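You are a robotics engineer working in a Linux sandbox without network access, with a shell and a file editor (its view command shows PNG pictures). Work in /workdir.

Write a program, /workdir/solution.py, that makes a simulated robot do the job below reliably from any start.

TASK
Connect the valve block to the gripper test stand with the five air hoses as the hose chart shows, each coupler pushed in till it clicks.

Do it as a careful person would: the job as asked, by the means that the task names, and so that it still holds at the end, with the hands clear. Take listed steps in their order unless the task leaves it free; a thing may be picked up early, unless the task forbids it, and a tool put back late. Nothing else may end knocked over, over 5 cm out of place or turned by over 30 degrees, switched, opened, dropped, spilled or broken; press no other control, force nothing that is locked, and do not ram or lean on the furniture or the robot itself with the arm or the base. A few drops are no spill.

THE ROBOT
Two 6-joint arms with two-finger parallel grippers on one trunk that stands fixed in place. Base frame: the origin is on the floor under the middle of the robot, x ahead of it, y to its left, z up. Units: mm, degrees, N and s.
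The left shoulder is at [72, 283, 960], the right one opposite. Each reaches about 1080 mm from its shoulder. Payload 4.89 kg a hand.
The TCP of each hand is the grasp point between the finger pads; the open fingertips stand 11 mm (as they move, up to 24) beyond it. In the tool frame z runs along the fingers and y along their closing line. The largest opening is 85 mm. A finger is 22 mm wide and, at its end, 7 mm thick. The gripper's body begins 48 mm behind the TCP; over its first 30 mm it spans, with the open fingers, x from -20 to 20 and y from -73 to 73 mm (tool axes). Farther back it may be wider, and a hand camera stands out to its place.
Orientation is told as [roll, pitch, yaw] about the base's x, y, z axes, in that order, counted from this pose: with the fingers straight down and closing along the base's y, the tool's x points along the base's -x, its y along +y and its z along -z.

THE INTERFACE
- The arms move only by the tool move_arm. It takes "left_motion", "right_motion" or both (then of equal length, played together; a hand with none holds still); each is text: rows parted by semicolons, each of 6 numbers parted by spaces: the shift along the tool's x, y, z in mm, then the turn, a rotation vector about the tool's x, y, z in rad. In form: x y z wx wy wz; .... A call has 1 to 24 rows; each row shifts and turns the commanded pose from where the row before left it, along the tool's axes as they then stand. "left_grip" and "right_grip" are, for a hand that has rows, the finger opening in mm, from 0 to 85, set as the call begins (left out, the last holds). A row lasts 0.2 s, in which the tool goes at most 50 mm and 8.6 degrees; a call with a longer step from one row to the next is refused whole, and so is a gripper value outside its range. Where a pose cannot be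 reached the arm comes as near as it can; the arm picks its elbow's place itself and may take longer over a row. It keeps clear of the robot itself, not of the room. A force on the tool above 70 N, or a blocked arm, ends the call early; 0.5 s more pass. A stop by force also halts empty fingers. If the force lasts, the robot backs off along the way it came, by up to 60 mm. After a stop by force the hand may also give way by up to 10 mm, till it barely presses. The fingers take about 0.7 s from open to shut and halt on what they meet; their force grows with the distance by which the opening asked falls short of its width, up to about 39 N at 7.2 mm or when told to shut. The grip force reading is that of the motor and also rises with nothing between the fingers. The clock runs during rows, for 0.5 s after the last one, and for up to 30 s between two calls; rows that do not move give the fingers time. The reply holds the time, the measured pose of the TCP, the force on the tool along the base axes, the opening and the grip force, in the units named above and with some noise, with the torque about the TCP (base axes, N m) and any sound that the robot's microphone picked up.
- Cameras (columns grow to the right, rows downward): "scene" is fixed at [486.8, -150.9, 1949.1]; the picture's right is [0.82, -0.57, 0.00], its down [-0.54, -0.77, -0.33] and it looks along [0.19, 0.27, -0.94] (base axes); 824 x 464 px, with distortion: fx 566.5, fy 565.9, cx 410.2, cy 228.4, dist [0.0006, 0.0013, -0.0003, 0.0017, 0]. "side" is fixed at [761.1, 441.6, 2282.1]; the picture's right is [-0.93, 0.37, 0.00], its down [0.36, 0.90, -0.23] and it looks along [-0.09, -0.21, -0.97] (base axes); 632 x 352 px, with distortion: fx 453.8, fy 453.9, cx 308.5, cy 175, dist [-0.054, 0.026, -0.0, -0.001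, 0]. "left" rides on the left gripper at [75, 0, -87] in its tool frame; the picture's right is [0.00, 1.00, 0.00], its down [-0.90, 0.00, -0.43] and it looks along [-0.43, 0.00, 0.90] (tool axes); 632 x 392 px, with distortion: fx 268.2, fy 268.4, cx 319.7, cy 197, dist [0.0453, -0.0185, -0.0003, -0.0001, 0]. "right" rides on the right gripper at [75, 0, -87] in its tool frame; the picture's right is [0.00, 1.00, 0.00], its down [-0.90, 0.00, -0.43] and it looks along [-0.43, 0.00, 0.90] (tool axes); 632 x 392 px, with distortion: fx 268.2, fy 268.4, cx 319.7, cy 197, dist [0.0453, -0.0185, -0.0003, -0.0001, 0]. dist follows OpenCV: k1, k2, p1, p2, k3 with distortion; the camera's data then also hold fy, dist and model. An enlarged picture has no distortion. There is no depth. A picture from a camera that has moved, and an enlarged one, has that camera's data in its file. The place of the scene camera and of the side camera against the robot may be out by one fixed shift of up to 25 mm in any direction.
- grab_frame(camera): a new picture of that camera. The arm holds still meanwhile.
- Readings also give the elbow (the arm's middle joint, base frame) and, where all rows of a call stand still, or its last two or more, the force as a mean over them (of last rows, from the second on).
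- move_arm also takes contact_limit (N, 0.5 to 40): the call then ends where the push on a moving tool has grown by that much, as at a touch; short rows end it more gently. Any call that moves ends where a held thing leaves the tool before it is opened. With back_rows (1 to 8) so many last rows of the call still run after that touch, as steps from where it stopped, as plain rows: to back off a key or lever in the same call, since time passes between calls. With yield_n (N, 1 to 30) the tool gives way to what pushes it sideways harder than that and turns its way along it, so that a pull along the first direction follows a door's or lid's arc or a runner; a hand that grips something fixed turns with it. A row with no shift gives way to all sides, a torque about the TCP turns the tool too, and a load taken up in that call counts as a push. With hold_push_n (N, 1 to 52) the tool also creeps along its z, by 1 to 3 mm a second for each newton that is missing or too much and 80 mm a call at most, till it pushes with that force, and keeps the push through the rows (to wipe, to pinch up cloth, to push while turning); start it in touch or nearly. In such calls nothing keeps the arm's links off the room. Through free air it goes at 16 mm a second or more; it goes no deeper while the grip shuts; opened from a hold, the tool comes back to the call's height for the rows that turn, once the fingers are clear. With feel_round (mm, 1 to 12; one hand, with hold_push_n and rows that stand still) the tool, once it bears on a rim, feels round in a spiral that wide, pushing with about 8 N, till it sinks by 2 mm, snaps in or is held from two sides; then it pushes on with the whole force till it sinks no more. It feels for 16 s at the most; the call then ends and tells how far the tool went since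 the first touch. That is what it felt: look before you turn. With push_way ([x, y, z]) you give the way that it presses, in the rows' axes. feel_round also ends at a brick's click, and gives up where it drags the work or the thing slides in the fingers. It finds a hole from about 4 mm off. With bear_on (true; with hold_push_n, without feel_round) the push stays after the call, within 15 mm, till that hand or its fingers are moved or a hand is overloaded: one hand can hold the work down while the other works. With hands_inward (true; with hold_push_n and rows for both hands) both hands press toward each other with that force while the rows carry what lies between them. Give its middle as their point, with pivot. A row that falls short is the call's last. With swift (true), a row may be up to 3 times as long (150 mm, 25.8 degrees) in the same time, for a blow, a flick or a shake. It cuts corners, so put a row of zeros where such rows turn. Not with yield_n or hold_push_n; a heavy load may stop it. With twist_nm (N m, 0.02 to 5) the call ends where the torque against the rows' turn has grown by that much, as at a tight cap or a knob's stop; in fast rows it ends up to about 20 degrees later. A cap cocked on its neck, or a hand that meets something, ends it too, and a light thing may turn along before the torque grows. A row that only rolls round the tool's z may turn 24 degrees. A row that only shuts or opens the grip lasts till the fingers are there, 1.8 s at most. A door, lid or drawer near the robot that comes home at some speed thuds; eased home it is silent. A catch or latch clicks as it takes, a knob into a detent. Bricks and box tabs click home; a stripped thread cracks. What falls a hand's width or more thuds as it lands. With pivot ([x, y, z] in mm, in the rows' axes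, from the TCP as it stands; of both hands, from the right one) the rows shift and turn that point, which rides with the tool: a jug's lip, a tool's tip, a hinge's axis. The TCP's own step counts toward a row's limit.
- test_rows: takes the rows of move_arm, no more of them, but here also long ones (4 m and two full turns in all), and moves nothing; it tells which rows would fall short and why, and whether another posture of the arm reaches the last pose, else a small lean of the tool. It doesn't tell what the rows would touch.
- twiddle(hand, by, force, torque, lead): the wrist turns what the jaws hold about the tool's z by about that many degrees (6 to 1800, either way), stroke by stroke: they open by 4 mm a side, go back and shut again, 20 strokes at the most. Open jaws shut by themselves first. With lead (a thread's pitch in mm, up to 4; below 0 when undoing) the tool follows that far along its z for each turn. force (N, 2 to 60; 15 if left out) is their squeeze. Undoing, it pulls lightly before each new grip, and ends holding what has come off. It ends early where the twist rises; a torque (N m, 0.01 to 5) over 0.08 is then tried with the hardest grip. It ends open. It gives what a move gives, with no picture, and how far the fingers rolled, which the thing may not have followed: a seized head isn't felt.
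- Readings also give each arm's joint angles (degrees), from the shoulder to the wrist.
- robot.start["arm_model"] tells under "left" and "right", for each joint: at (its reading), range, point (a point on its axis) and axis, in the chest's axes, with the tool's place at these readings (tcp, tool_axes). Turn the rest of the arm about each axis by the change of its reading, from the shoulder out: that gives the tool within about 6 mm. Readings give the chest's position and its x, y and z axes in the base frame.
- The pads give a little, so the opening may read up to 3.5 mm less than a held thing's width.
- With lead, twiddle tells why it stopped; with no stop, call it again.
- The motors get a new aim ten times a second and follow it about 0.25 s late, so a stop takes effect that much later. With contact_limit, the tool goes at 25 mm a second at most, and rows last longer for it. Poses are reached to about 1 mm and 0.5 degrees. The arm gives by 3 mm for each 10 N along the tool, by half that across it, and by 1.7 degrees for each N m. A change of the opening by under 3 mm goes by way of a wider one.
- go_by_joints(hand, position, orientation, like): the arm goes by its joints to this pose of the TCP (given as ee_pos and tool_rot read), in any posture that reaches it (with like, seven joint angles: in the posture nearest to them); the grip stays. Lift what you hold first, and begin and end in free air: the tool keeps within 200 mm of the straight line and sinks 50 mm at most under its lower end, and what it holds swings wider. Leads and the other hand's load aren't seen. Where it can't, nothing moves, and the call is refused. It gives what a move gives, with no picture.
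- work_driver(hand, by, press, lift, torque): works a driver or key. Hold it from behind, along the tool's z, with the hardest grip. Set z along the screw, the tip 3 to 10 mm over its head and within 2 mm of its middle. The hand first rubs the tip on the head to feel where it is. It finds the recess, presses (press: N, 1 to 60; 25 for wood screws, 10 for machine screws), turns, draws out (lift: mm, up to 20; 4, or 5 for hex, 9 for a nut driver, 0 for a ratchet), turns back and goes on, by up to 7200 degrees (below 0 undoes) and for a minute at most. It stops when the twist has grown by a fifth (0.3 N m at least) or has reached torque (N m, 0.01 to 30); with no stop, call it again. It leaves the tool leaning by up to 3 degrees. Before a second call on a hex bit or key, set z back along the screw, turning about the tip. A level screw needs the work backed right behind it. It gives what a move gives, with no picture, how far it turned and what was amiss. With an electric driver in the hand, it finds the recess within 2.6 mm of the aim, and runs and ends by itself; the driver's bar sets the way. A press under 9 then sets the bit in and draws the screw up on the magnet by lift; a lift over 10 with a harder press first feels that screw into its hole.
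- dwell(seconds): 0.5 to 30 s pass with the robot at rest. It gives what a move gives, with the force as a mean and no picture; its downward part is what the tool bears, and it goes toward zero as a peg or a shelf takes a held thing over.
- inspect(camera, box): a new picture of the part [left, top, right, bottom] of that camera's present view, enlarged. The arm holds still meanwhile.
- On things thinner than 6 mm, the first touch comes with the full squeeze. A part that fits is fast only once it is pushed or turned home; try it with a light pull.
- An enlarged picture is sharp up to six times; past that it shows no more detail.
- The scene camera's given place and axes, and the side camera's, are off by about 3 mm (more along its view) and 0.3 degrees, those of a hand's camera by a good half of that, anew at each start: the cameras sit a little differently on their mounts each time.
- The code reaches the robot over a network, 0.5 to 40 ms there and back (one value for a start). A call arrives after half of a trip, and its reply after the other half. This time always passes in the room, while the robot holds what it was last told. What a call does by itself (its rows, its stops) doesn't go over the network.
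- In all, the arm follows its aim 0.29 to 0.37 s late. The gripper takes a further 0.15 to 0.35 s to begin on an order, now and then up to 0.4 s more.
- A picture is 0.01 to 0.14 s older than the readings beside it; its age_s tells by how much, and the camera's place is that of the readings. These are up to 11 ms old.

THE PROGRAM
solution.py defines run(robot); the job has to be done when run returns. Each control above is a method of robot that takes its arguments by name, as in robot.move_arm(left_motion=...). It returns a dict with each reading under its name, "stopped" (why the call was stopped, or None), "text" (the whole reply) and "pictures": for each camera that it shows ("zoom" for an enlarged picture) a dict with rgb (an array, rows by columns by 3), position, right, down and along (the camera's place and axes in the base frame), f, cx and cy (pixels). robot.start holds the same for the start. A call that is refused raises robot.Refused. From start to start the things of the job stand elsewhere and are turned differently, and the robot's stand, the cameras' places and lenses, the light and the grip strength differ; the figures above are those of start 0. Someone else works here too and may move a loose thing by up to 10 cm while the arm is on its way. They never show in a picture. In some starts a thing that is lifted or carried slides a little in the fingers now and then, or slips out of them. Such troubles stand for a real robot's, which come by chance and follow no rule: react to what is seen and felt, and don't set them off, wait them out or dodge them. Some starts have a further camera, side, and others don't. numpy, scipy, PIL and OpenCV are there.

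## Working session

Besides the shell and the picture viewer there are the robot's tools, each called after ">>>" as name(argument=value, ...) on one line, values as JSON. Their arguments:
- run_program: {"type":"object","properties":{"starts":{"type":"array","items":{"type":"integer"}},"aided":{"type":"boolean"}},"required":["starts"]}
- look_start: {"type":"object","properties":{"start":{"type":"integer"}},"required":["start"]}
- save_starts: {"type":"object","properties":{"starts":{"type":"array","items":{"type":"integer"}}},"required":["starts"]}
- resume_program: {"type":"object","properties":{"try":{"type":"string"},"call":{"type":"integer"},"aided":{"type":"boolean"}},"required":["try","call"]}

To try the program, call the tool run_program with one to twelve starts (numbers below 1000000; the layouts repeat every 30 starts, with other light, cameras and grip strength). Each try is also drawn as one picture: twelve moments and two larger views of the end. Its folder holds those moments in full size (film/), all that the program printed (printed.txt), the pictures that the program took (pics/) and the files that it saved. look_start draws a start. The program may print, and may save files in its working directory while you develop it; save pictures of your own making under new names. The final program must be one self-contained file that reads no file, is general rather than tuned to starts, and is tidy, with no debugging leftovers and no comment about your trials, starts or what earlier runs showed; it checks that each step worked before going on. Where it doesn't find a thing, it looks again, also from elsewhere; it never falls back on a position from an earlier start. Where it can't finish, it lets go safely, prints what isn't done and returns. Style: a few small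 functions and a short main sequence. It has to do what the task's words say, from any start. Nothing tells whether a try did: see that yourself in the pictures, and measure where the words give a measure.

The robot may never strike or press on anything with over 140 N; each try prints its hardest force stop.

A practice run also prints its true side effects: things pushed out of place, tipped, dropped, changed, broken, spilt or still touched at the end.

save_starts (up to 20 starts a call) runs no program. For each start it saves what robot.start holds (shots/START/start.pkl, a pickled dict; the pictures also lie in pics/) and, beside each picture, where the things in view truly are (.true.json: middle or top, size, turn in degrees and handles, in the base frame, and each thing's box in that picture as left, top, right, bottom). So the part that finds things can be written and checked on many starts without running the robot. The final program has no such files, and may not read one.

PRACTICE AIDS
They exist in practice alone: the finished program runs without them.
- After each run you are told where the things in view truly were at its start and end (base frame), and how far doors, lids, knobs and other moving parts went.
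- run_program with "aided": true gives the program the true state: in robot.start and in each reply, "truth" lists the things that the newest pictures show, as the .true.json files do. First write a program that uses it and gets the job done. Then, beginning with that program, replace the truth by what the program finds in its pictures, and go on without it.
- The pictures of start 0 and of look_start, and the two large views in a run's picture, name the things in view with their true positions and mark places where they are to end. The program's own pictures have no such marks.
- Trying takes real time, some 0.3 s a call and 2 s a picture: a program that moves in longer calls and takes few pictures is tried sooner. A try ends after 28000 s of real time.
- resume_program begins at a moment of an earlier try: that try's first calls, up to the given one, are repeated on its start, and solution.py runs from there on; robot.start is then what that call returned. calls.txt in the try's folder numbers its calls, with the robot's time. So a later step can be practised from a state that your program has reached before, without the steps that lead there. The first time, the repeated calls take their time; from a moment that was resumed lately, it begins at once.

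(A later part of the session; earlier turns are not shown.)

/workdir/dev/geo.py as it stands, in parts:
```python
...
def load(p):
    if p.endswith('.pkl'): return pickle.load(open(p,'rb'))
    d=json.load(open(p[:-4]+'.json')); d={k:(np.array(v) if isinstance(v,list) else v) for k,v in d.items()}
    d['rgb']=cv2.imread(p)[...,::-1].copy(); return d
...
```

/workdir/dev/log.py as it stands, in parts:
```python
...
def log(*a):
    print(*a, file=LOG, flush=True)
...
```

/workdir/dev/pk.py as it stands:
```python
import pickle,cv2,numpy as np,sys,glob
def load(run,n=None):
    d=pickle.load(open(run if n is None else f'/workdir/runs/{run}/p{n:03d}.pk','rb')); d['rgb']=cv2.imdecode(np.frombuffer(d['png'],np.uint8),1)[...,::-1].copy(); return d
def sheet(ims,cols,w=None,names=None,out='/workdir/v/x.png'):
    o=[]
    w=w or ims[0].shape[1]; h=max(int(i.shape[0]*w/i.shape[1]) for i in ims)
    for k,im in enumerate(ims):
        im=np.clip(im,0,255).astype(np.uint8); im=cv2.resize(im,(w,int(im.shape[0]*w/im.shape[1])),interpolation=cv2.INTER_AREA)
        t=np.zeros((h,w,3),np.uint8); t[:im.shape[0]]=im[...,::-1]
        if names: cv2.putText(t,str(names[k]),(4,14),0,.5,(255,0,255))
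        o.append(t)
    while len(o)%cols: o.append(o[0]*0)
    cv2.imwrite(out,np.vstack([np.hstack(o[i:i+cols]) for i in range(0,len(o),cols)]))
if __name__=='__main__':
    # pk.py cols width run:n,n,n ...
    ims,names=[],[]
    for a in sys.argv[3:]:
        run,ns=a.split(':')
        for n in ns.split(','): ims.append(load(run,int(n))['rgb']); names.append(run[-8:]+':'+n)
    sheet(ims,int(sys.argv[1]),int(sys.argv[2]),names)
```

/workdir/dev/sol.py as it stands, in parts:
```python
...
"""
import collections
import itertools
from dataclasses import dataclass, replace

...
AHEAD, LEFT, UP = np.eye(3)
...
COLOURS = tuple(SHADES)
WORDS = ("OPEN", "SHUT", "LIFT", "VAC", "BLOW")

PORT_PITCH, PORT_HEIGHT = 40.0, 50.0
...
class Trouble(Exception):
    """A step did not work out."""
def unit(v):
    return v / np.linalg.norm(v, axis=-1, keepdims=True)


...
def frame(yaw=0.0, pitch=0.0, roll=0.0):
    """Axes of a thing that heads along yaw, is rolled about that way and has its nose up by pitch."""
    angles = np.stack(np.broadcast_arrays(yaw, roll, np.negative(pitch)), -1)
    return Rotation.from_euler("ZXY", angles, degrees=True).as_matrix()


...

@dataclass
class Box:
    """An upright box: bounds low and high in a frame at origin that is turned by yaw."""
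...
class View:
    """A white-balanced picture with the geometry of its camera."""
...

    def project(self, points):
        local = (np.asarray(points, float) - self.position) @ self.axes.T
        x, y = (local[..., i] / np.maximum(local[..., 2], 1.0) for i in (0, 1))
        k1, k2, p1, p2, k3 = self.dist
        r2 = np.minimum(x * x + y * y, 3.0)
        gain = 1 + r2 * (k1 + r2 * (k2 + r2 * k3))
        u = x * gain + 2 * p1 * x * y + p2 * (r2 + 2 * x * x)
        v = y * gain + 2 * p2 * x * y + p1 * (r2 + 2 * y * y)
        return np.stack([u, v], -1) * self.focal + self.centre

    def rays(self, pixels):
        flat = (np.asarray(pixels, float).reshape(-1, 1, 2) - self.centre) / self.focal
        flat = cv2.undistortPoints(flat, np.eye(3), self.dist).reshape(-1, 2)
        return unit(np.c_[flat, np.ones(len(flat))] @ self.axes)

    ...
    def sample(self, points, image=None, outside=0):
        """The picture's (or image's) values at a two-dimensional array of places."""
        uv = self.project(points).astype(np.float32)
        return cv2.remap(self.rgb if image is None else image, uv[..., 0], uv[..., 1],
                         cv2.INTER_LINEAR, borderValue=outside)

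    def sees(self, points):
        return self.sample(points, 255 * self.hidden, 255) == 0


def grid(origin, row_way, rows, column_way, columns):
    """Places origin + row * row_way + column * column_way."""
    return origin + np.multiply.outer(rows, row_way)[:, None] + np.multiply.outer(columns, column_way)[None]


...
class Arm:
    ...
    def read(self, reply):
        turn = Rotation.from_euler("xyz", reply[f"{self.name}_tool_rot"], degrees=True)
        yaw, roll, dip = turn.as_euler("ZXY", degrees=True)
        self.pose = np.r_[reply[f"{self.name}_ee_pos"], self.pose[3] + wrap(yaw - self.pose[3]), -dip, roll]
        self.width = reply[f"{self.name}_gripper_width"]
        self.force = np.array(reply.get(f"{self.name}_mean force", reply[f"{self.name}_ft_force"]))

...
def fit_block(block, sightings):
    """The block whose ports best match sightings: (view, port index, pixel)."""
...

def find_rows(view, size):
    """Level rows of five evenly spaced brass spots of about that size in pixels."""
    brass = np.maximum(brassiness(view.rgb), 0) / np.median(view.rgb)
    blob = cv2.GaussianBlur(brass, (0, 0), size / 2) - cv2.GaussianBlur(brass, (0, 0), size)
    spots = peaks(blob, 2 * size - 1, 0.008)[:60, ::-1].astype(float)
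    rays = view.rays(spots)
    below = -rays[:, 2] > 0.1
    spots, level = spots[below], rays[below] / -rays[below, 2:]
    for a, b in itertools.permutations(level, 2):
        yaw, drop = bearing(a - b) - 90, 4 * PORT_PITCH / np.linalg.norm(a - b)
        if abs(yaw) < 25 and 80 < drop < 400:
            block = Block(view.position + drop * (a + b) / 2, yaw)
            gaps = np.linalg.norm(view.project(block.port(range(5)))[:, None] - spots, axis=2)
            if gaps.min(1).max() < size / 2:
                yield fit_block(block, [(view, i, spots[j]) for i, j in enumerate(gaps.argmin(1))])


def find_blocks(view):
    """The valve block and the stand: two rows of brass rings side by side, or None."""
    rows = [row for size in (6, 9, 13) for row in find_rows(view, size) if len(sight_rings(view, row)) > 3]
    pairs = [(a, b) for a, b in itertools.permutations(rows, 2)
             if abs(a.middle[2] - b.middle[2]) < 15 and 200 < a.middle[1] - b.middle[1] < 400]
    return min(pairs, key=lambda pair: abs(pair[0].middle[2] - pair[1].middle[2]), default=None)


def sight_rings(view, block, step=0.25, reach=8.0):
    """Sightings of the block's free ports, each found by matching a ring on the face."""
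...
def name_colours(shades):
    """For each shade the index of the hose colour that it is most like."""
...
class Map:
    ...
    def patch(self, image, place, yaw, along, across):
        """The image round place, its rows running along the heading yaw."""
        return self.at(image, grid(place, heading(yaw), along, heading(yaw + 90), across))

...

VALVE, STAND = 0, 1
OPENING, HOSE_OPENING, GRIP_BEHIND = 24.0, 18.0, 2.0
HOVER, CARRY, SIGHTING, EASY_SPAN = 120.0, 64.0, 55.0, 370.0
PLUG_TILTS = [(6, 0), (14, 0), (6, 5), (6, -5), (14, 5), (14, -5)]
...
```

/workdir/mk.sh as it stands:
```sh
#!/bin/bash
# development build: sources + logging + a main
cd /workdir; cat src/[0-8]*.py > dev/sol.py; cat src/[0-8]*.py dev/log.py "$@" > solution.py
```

View /workdir/v/x.png

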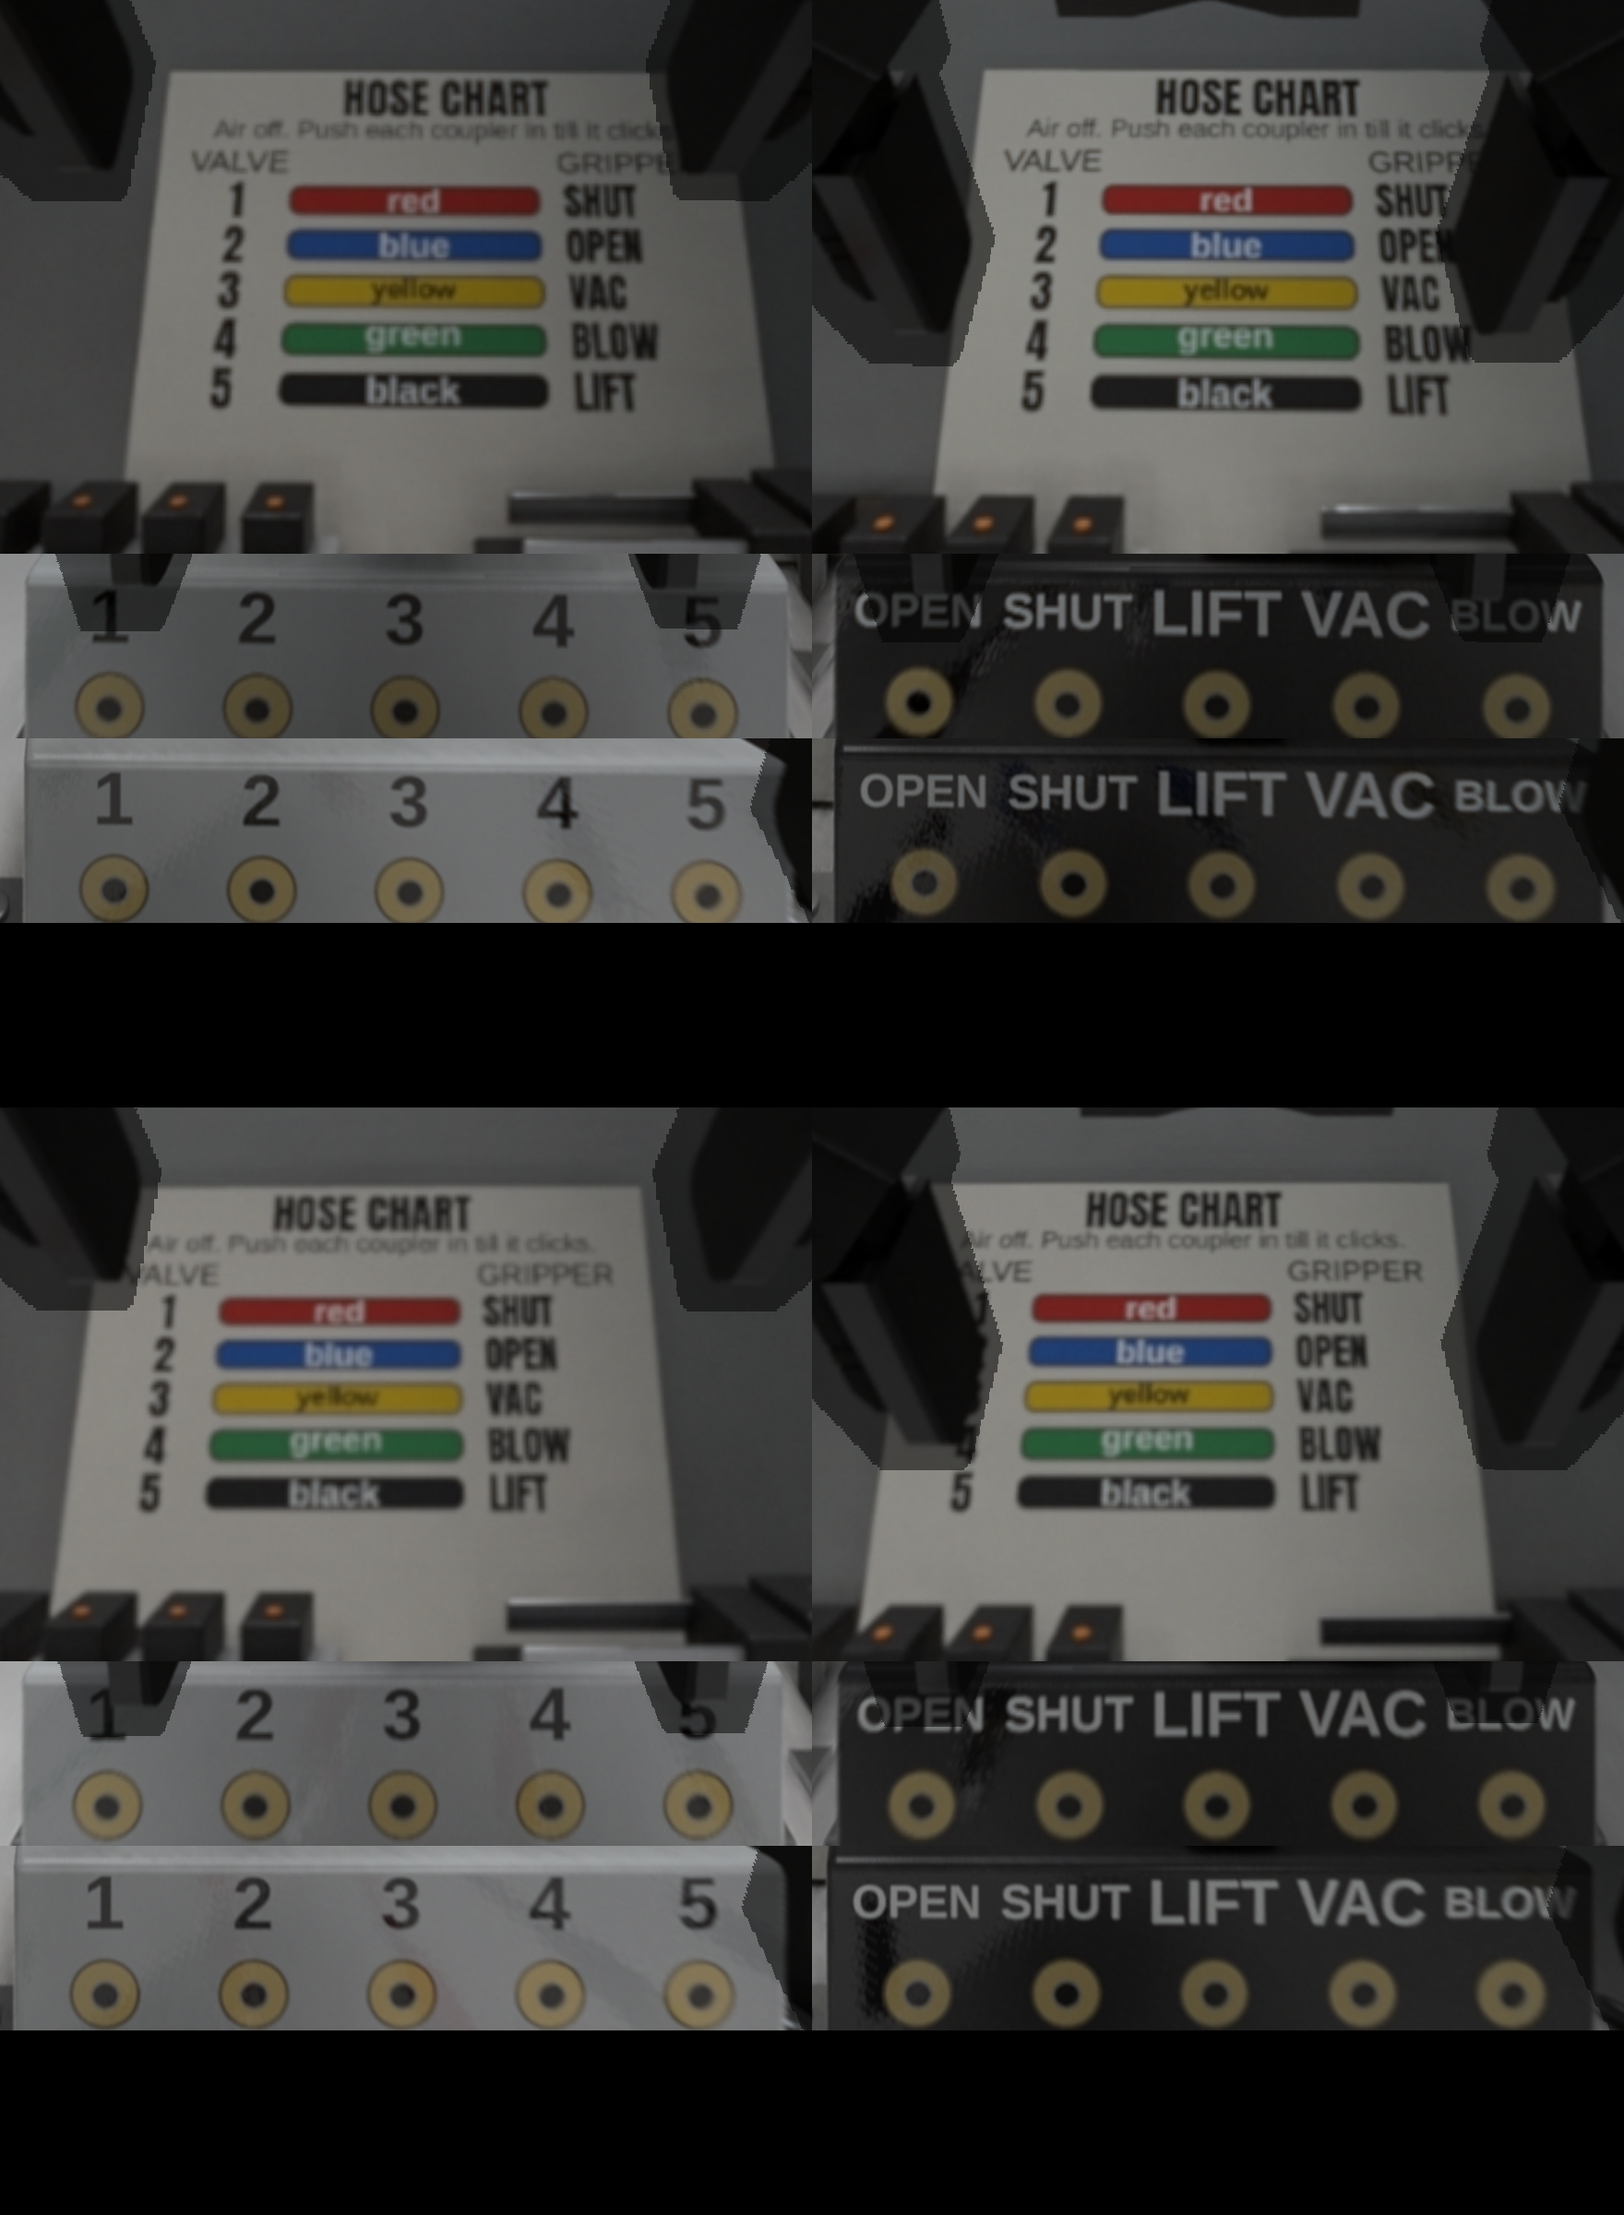

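```bash
cd /workdir && cp -r src dev/src_v1 && python - <<'EOF'
import re
p='src/10_head.py'; s=open(p).read()
s=s.replace('''import collections
import itertools''','''import collections
import copy
import itertools''')
s=s.replace('''WORDS = ("OPEN", "SHUT", "LIFT", "VAC", "BLOW")
''','''VALVE, STAND = 0, 1
LABELS = {VALVE: ("1", "2", "3", "4", "5"), STAND: ("OPEN", "SHUT", "LIFT", "VAC", "BLOW")}
''')
s=s.replace('''    def project(self, points):
''','''    def remounted(self, error):
        """This view with the camera shifted and turned by error, both in its own axes."""
        view = copy.copy(self)
        view.position = self.position + error[:3] @ self.axes
        view.axes = Rotation.from_rotvec(error[3:], degrees=True).as_matrix() @ self.axes
        return view

    def project(self, points):
''')
open(p,'w').write(s)

p='src/20_rig.py'; s=open(p).read()
s=s.replace('''def find_rows(view, size):''','''def fit_mount(blocks, sightings):
    """A hand camera's mounting error and the blocks, fitted together to each block's sightings."""
    def unpack(q):
        return q[:6], [Block(part[:3], part[3]) for part in q[6:].reshape(-1, 4)]

    def misses(q):
        error, trial = unpack(q)
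        return np.concatenate([error / MOUNT_PLAY] + [view.remounted(error).project(block.port(i)) - pixel
                                                      for block, seen in zip(trial, sightings)
                                                      for view, i, pixel in seen])

    start = np.r_[np.zeros(6), np.ravel([[*block.middle, block.yaw] for block in blocks])]
    return unpack(optimize.least_squares(misses, start, loss="soft_l1", f_scale=0.5).x)


def find_rows(view, size):''')
s=s.replace('''@dataclass
class Block:''','''MOUNT_PLAY = np.array([10.0, 10.0, 13.0, 0.8, 0.8, 0.8])


@dataclass
class Block:''')
open(p,'w').write(s)
EOF
cat > src/35_chart.py <<'EOF'
# ---------------------------------------------------------------- reading the chart and the labels

CHART_BEHIND, CHART_LEAN = 105.0, 17.0


def glyphs(ink):
    """The lettering in a picture of ink, cut out and brought to a standard size and contrast."""
    marks = ink > 0.5 * np.percentile(ink, 98)
    left, top, width, height = cv2.boundingRect(marks.astype(np.uint8))
    small = cv2.resize(ink[top:top + height + 1, left:left + width + 1], (48, 16), interpolation=cv2.INTER_AREA)
    small = cv2.GaussianBlur(small, (0, 0), 0.8)
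    return unit((small - small.mean()).ravel() + 1e-6)


def lettered(text):
    page = Image.new("L", (320, 100))
    ImageDraw.Draw(page).text((10, 10), text, 255, ImageFont.load_default(64), stroke_width=2)
    return glyphs(np.asarray(page, np.float32))


def likeness_to(texts, patch):
    """How much the lettering in a patch of picture is like each of the texts."""
    grey = cv2.GaussianBlur(patch.mean(2), (0, 0), 0.8)
    return np.array([lettered(text) for text in texts]) @ glyphs(np.abs(grey - np.median(grey[[0, -1]])))


def best_order(likeness):
    """For each of five signs the index of the text that it bears, each text used once."""
    signs, texts = optimize.linear_sum_assignment(likeness, maximize=True)
    log('   signs', texts, '\n', np.array2string(np.asarray(likeness), precision=2))  #DBG
    if np.asarray(likeness)[signs, texts].mean() < 0.4:
        raise Trouble("the lettering cannot be read")
    return texts


def read_labels(views, block, texts):
    """For each port the index of the text above it."""
    rows = []
    for port in block.port(range(5)):
        places = grid(port, UP, np.arange(32.0, 13.5, -0.3), block.left, np.arange(19.5, -19.6, -0.3))
        best = sorted(views, key=lambda view: -view.sees(places).mean())[:2]
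        rows.append(np.mean([likeness_to(texts, view.sample(places)) for view in best], axis=0))
    return best_order(rows)


def chart_plane(blocks):
    """Places a mm apart on a plane that leans back behind the blocks as a chart on an easel does."""
    foot = (blocks[VALVE].middle + blocks[STAND].middle) / 2 + CHART_BEHIND * AHEAD
    return grid(foot, frame(pitch=-CHART_LEAN)[:, 2], np.arange(330.0, 20, -1), LEFT, np.arange(300.0, -300, -1))


def find_bars(view, places):
    """Left, top, width and height of the chart's five colour bars in places, from the top down."""
    rgb = view.sample(places)
    paper = cv2.morphologyEx(rgb.min(2), cv2.MORPH_CLOSE, np.ones((27, 3)))
    ink = ((rgb.min(2) < 0.7 * paper) & view.sees(places)).astype(np.uint8)
    ink = cv2.morphologyEx(cv2.morphologyEx(ink, cv2.MORPH_OPEN, np.ones((5, 5))), cv2.MORPH_CLOSE, np.ones((1, 3)))
    ink = (rgb.min(2) < 0.7 * paper).astype(np.uint8) * view.sees(places)
    stats = cv2.connectedComponentsWithStats(ink, connectivity=4)[2][1:]
    bars = [stat[:4] for stat in stats if 100 < stat[2] < 200 and 10 < stat[3] < 26 and stat[4] > 0.6 * stat[2] * stat[3]]
    for bar in bars:
        stack = [other for other in bars if abs(other[0] - bar[0]) < 12 and abs(other[2] - bar[2]) < 20]
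        if len(stack) == 5:
            return sorted(stack, key=lambda other: other[1])
    raise Trouble("the hose chart was not found")


def read_chart(view, places):
    """For each hose colour the index of its valve's number and of its word on the stand."""
    numbers, words, shades = [], [], []
    for left, top, width, height in find_bars(view, places):
        middle, half = places[top + height // 2, left + width // 2], width / 2
        up, rows = unit(places[0, 0] - places[1, 0]), np.arange(12.5, -12.6, -0.3)
        number, word = (grid(middle, up, rows, -LEFT, np.arange(first, last, 0.3))
                        for first, last in ((-half - 50, -half - 8), (half + 6, half + 68)))
        if not (view.sees(number).all() and view.sees(word).all()):
            raise Trouble("the hose chart is partly hidden")
        numbers.append(likeness_to(LABELS[VALVE], view.sample(number)))
        words.append(likeness_to(LABELS[STAND], view.sample(word)))
        bar = view.sample(places[top + 4:top + height - 4, left + 8:left + 28])
        shades.append(np.median(bar, axis=(0, 1)) / np.percentile(view.sample(number), 70, axis=(0, 1)))
    colours = [COLOURS[i] for i in name_colours(np.array(shades))]
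    if len(set(colours)) < 5:
        raise Trouble("the chart's colours cannot be told apart")
    return dict(zip(colours, zip(best_order(numbers), best_order(words))))


EOF
python - <<'EOF'
p='/workdir/src/35_chart.py'; s=open(p).read()
a=s.index("    ink = ((rgb.min(2) < 0.7 * paper) & view.sees"); b=s.index("    ink = (rgb.min(2) < 0.7 * paper).astype")
s=s[:a]+s[b:]
open(p,'w').write(s)
EOF
sed -i 's/^VALVE, STAND = 0, 1\n//' src/50_plan.py; ./mk.sh; cat > dev/t_chart.py <<'EOF'
import sys; sys.path.insert(0,'dev')
from t_map import *
import sol
sol.log=print if len(sys.argv)>1 else (lambda *a:None)
for s in (17,0,1,2):
    run=f'015_start{s}'; f=view(run,1); bl=[fit_block(b,sight_rings(f,b)) for b in find_blocks(f)]
    V=[[view(run,n) for n in ns] for ns in ((2,3,4,5),(6,7,8,9))]
    t=time.time(); e,bl=fit_mount(bl,[[x for v in vs for x in sight_rings(v,b)] for b,vs in zip(bl,V)]); print(s,e,bl,round(time.time()-t,1))
    for k in (0,1): print('  labels',read_labels([v.remounted(e) for v in V[k]],bl[k],LABELS[k]))
    for n in (10,11):
        try: print('  chart',{k:tuple(map(int,v)) for k,v in read_chart(view(run,n).remounted(e),chart_plane(bl)).items()}, find_bars(view(run,n).remounted(e),chart_plane(bl)))
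        except Trouble as t: print('  ',n,t)
EOF
python dev/t_chart.py; python dev/t_chart.py v | head -50
```

```text
17 [-0.7 -0.1 -1.9  0.1 -0.   0.4] [Block(middle=array([745.8, 210.1, 909.8]), yaw=np.float64(0.11263949888123789)), Block(middle=array([745.7, -60. , 909.8]), yaw=np.float64(0.10007295400553325))] 0.9
  labels [0 1 2 3 4]
  labels [0 1 2 3 4]
  chart {'red': (0, 1), 'blue': (1, 0), 'yellow': (2, 3), 'green': (3, 4), 'black': (4, 2)} [array([232, 121, 146,  19], dtype=int32), array([232, 147, 146,  19], dtype=int32), array([232, 174, 147,  20], dtype=int32), array([232, 201, 146,  19], dtype=int32), array([232, 228, 146,  19], dtype=int32)]
   11 the hose chart is partly hidden
0 [2.4 0.8 0.3 0.2 0.  0.1] [Block(middle=array([844.9, 210.9, 910.4]), yaw=np.float64(0.09345629869681006)), Block(middle=array([845. , -59.1, 910.6]), yaw=np.float64(0.09686639245289237))] 0.6
  labels [0 1 2 3 4]
  labels [0 1 2 3 4]
   10 the hose chart was not found
   11 the hose chart is partly hidden
1 [-1.5  0.8 -3.7 -0.1  0.   0. ] [Block(middle=array([845.7, 259.9, 910.2]), yaw=np.float64(0.09482434907221403)), Block(middle=array([845.6, -10. , 910.2]), yaw=np.float64(0.06622622217623803))] 0.6
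  labels [0 1 2 3 4]
  labels [0 1 2 3 4]
  chart {'red': (0, 1), 'blue': (1, 0), 'yellow': (2, 3), 'green': (3, 4), 'black': (4, 2)} [array([204, 122, 141,  18], dtype=int32), array([204, 148, 142,  18], dtype=int32), array([204, 173, 142,  19], dtype=int32), array([204, 199, 142,  19], dtype=int32), array([205, 226, 141,  18], dtype=int32)]
   11 the hose chart is partly hidden
2 [-0.8  1.   2.3 -0.   0.1 -0.1] [Block(middle=array([794.4, 259.8, 910.4]), yaw=np.float64(-0.14936789500780612)), Block(middle=array([794.2, -10.3, 910.4]), yaw=np.float64(-0.16913393543299543))] 1.2
  labels [0 1 2 3 4]
  labels [0 1 2 3 4]
   10 the hose chart is partly hidden
   11 the hose chart is partly hidden
17 [-0.7 -0.1 -1.9  0.1 -0.   0.4] [Block(middle=array([745.8, 210.1, 909.8]), yaw=np.float64(0.11263949888123789)), Block(middle=array([745.7, -60. , 909.8]), yaw=np.float64(0.10007295400553325))] 0.6
   signs [0 1 2 3 4] 
 [[ 0.13  0.33  0.02 -0.1  -0.04]
 [ 0.2   0.88  0.52 -0.07  0.03]
 [ 0.51  0.52  0.91  0.14  0.45]
 [ 0.39 -0.05  0.19  0.86  0.17]
 [-0.15 -0.11  0.11 -0.18  0.39]]
  labels [0 1 2 3 4]
   signs [0 1 2 3 4] 
 [[ 0.62 -0.01  0.11 -0.07 -0.03]
 [-0.06  0.94  0.13  0.26  0.09]
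 [ 0.13  0.15  0.95 -0.06 -0.01]
 [-0.13  0.24 -0.08  0.87 -0.07]
 [-0.03  0.13  0.03 -0.05  0.77]]
  labels [0 1 2 3 4]
   signs [0 1 2 3 4] 
 [[0.67 0.29 0.32 0.51 0.03]
 [0.32 0.82 0.47 0.   0.05]
 [0.59 0.48 0.77 0.33 0.31]
 [0.46 0.   0.25 0.83 0.18]
 [0.38 0.23 0.61 0.16 0.73]]
   signs [1 0 3 4 2] 
 [[-0.05  0.52  0.11  0.24  0.03]
 [ 0.55 -0.01  0.1  -0.16 -0.03]
 [-0.2   0.19 -0.07  0.53 -0.03]
 [-0.04  0.13  0.04 -0.01  0.54]
 [ 0.15  0.12  0.73 -0.03 -0.11]]
  chart {'red': (0, 1), 'blue': (1, 0), 'yellow': (2, 3), 'green': (3, 4), 'black': (4, 2)} [array([232, 121, 146,  19], dtype=int32), array([232, 147, 146,  19], dtype=int32), array([232, 174, 147,  20], dtype=int32), array([232, 201, 146,  19], dtype=int32), array([232, 228, 146,  19], dtype=int32)]
   11 the hose chart is partly hidden
0 [2.4 0.8 0.3 0.2 0.  0.1] [Block(middle=array([844.9, 210.9, 910.4]), yaw=np.float64(0.09345629869681006)), Block(middle=array([845. , -59.1, 910.6]), yaw=np.float64(0.09686639245289237))] 1.1
   signs [0 1 2 3 4] 
 [[ 0.1   0.36  0.04 -0.09 -0.05]
 [ 0.18  0.82  0.52 -0.05  0.05]
 [ 0.45  0.49  0.9   0.11  0.48]
 [ 0.34 -0.04  0.2   0.87  0.18]
 [ 0.21  0.1   0.53  0.01  0.84]]
  labels [0 1 2 3 4]
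   signs [0 1 2 3 4] 
 [[ 0.58 -0.    0.12 -0.1  -0.02]
 [-0.08  0.93  0.12  0.26  0.13]
 [ 0.13  0.13  0.96 -0.07 -0.02]
 [-0.14  0.24 -0.08  0.88 -0.08]
 [-0.04  0.13  0.02 -0.05  0.78]]
  labels [0 1 2 3 4]
   10 the hose chart was not found
   11 the hose chart is partly hidden
1 [-1.5  0.8 -3.7 -0.1  0.   0. ] [Block(middle=array([845.7, 259.9, 910.2]), yaw=np.float64(0.09482434907221403)), Block(middle=array([845.6, -10. , 910.2]), yaw=np.float64(0.06622622217623803))] 1.1
   signs [0 1 2 3 4] 
 [[ 0.12  0.35  0.02 -0.08 -0.07]
 [ 0.21  0.87  0.53 -0.08  0.04]
```

```bash
cd /workdir && cat > dev/t_x.py <<'EOF'
import sys; sys.path.insert(0,'dev')
from t_map import *
ims=[]
for s in (0,2):
    run=f'015_start{s}'; f=view(run,1); bl=[fit_block(b,sight_rings(f,b)) for b in find_blocks(f)]
    v=view(run,10); pl=chart_plane(bl); rgb=v.sample(pl); paper = cv2.morphologyEx(rgb.min(2), cv2.MORPH_CLOSE, np.ones((27, 3)))
    ims+=[rgb*1.5,np.dstack([(rgb.min(2) < 0.7 * paper)*v.sees(pl)*255]*3)]
pk.sheet(ims,2,800)
EOF
python dev/t_x.py
```

```text
(no output)
```

View /workdir/v/x.png

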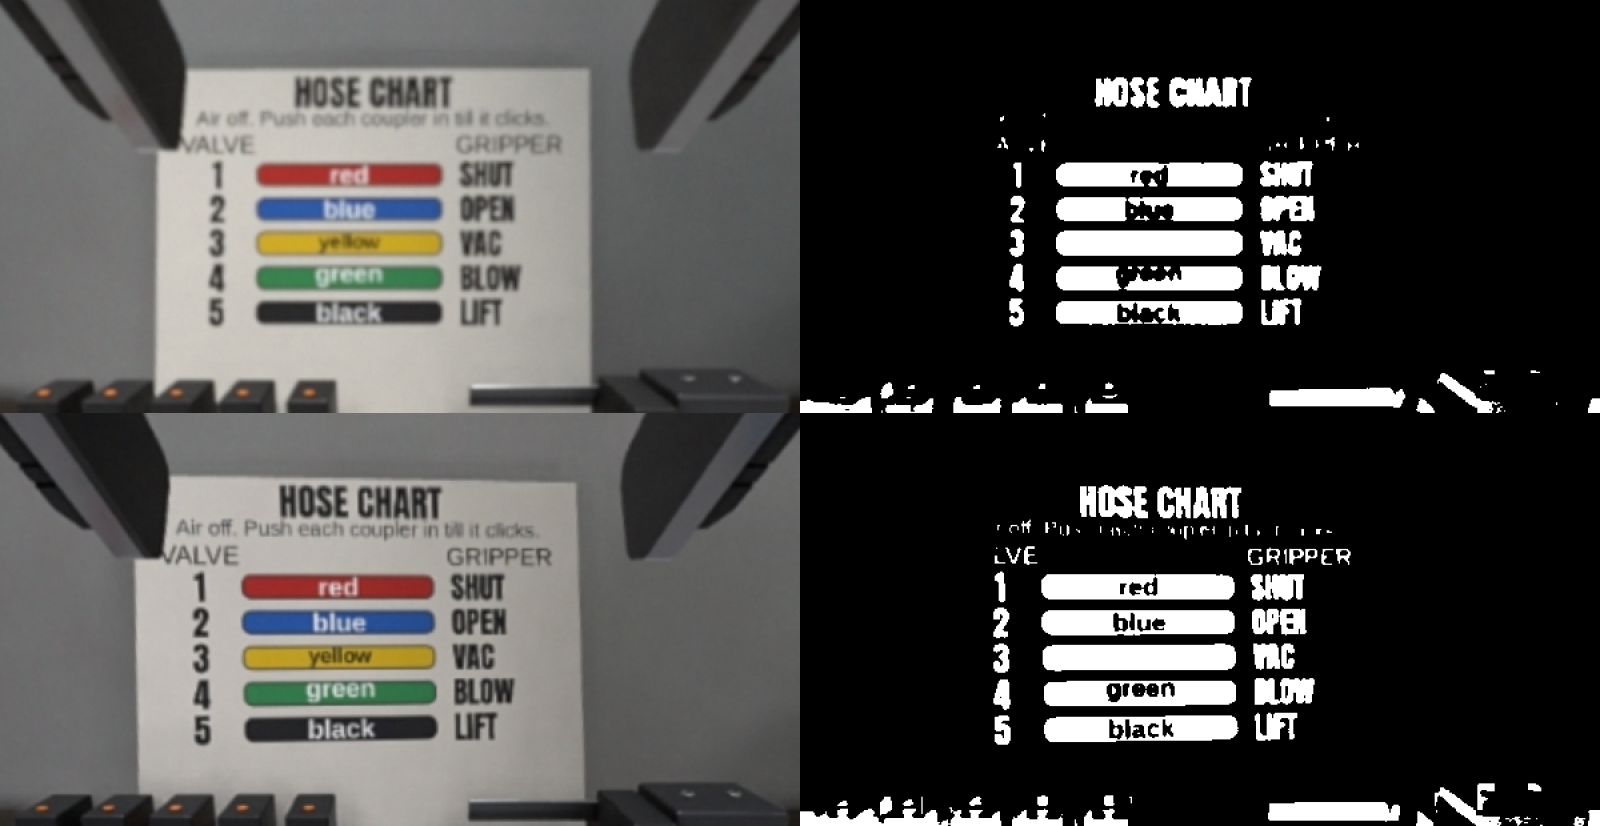

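```bash
cd /workdir && python - <<'EOF'
import sys; sys.path.insert(0,'dev')
import pk,cv2,glob
fs=['shots/0/pics/000_scene.png','shots/0/pics/000_side.png','shots/17/pics/000_scene.png','runs/013_start17/film/05_138s.png','runs/015_start0/film/'+sorted(__import__('os').listdir('runs/015_start0/film'))[5] if __import__('os').path.isdir('runs/015_start0/film') else 'shots/1/pics/000_scene.png','shots/2/pics/000_scene.png']
pk.sheet([cv2.imread(f)[...,::-1] for f in fs],2,800)
EOF
```

```text
(no output)
```

View /workdir/v/x.png

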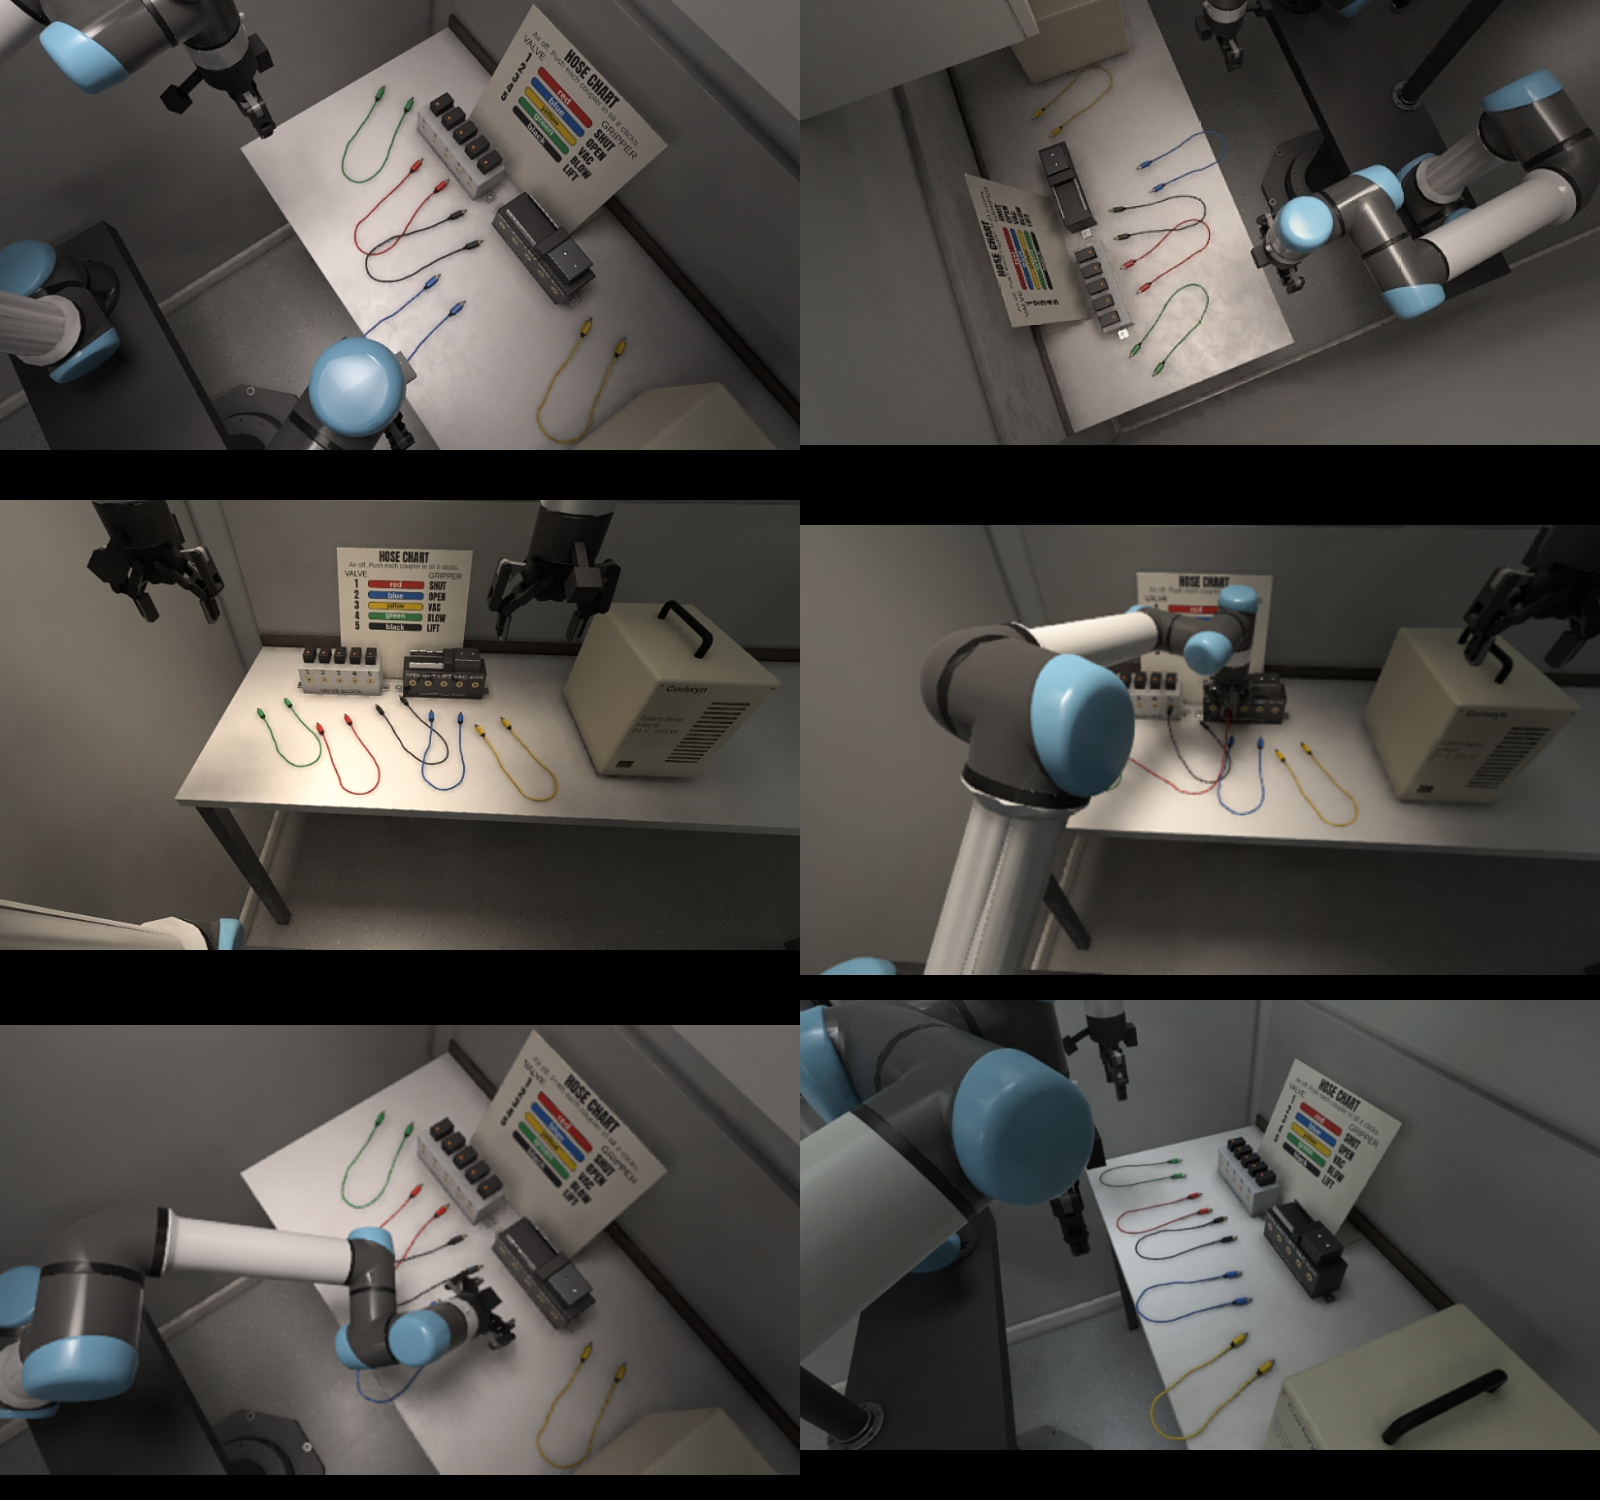

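```bash
cd /workdir && python - <<'EOF'
import sys; sys.path.insert(0,'dev')
from t_map import *
st=pickle.load(open('shots/0/start.pkl','rb'))
S,C=View(st['pictures']['side']),View(st['pictures']['scene'])
def hit(v,px,axis,val):
    r=v.rays([px])[0]; return v.position+r*(val-v.position[axis])/r[axis]
k=632/800
print('wall foot',hit(S,(200*k,300*k),2,860), hit(S,(150*k,150*k),2,860))
for X in (1060,1090,1120):
    a=hit(S,(150*k,74*k),0,X); b=hit(S,(240*k,37*k),1,a[1]); print(X,a,b, 'scene px of edge',C.project([a,b]))
im=cv2.resize(st['pictures']['side']['rgb'][:150,:300],None,fx=4,fy=4,interpolation=cv2.INTER_CUBIC); im2=cv2.resize(st['pictures']['scene']['rgb'][:200,524:],None,fx=4,fy=4,interpolation=cv2.INTER_CUBIC)
pk.sheet([im*1.5,im2*1.5],2,900)
EOF
```

```text
wall foot [1149.2  139.6  860. ] [1156.2 -287.3  860. ]
1060 [1060.  -399.8 1013.2] [ 822.6 -399.8 1032.6] scene px of edge [[787.1 346. ]
 [685.9 434.7]]
1090 [1090.  -484.2  885.8] [ 828.7 -484.2  907.2] scene px of edge [[789.7 384.6]
 [689.8 475.1]]
1120 [1120.  -568.7  758.5] [ 834.9 -568.7  781.8] scene px of edge [[791.8 416.1]
 [693.  508. ]]
```

View /workdir/v/x.png

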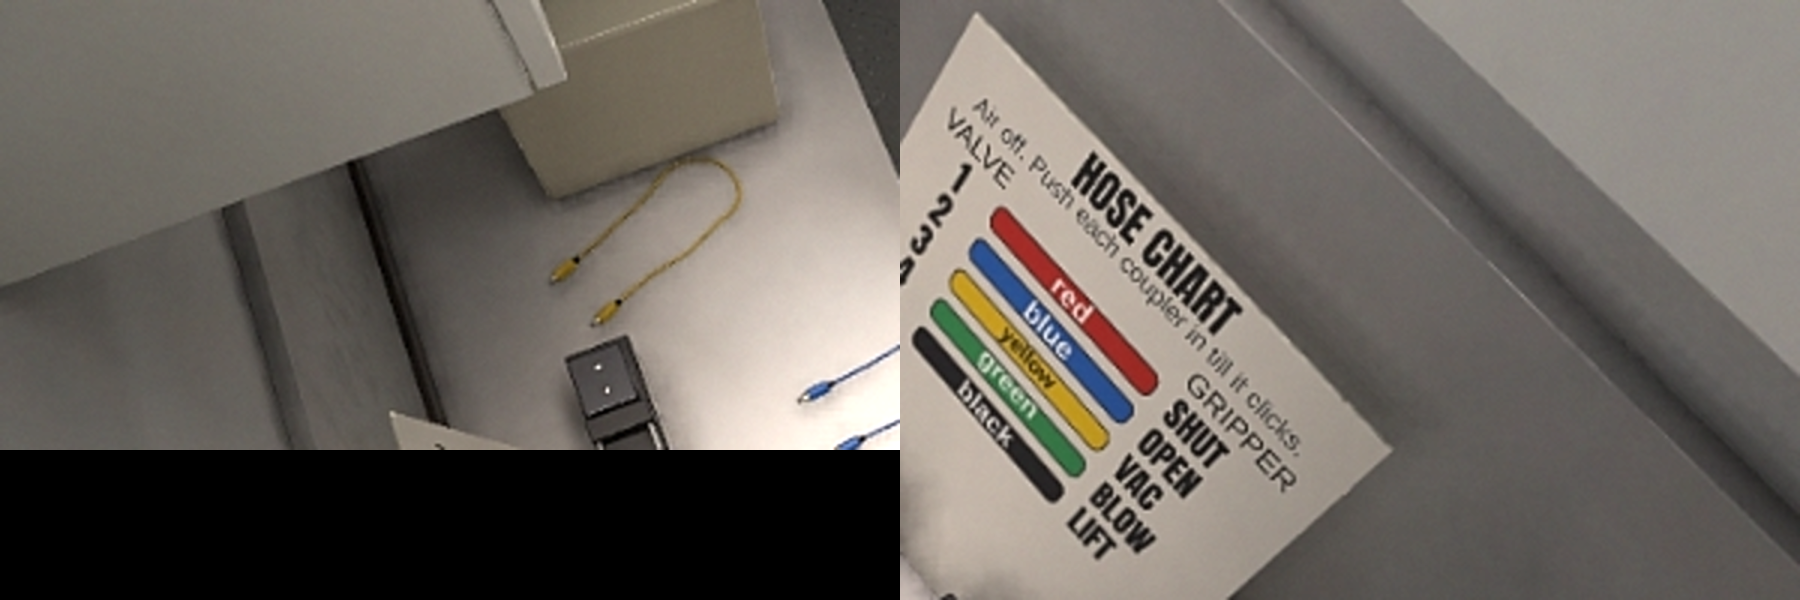

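```bash
cd /workdir && python - <<'EOF'
import sys; sys.path.insert(0,'dev')
from t_map import *
st=pickle.load(open('shots/0/start.pkl','rb'))
S=View(st['pictures']['side'])
def hit(v,px,axis,val):
    r=v.rays([px])[0]; return v.position+r*(val-v.position[axis])/r[axis]
for X in (1160,1200):
    a=hit(S,(5,93),0,X); print(X,a,hit(S,(187,26),2,a[2]))
import os
ims=[];nm=[]
for s in range(30):
    f=f'shots/{s}/pics/000_side.png'
    if os.path.exists(f): ims.append(cv2.imread(f)[...,::-1]); nm.append(s)
pk.sheet(ims[:12],4,480,nm)
EOF
```

```text
1160 [1160.   -81.6 1512.4] [ 801.5  -85.2 1512.4]
1200 [1200.  -134.  1435.2] [ 805.5 -138.  1435.2]
```

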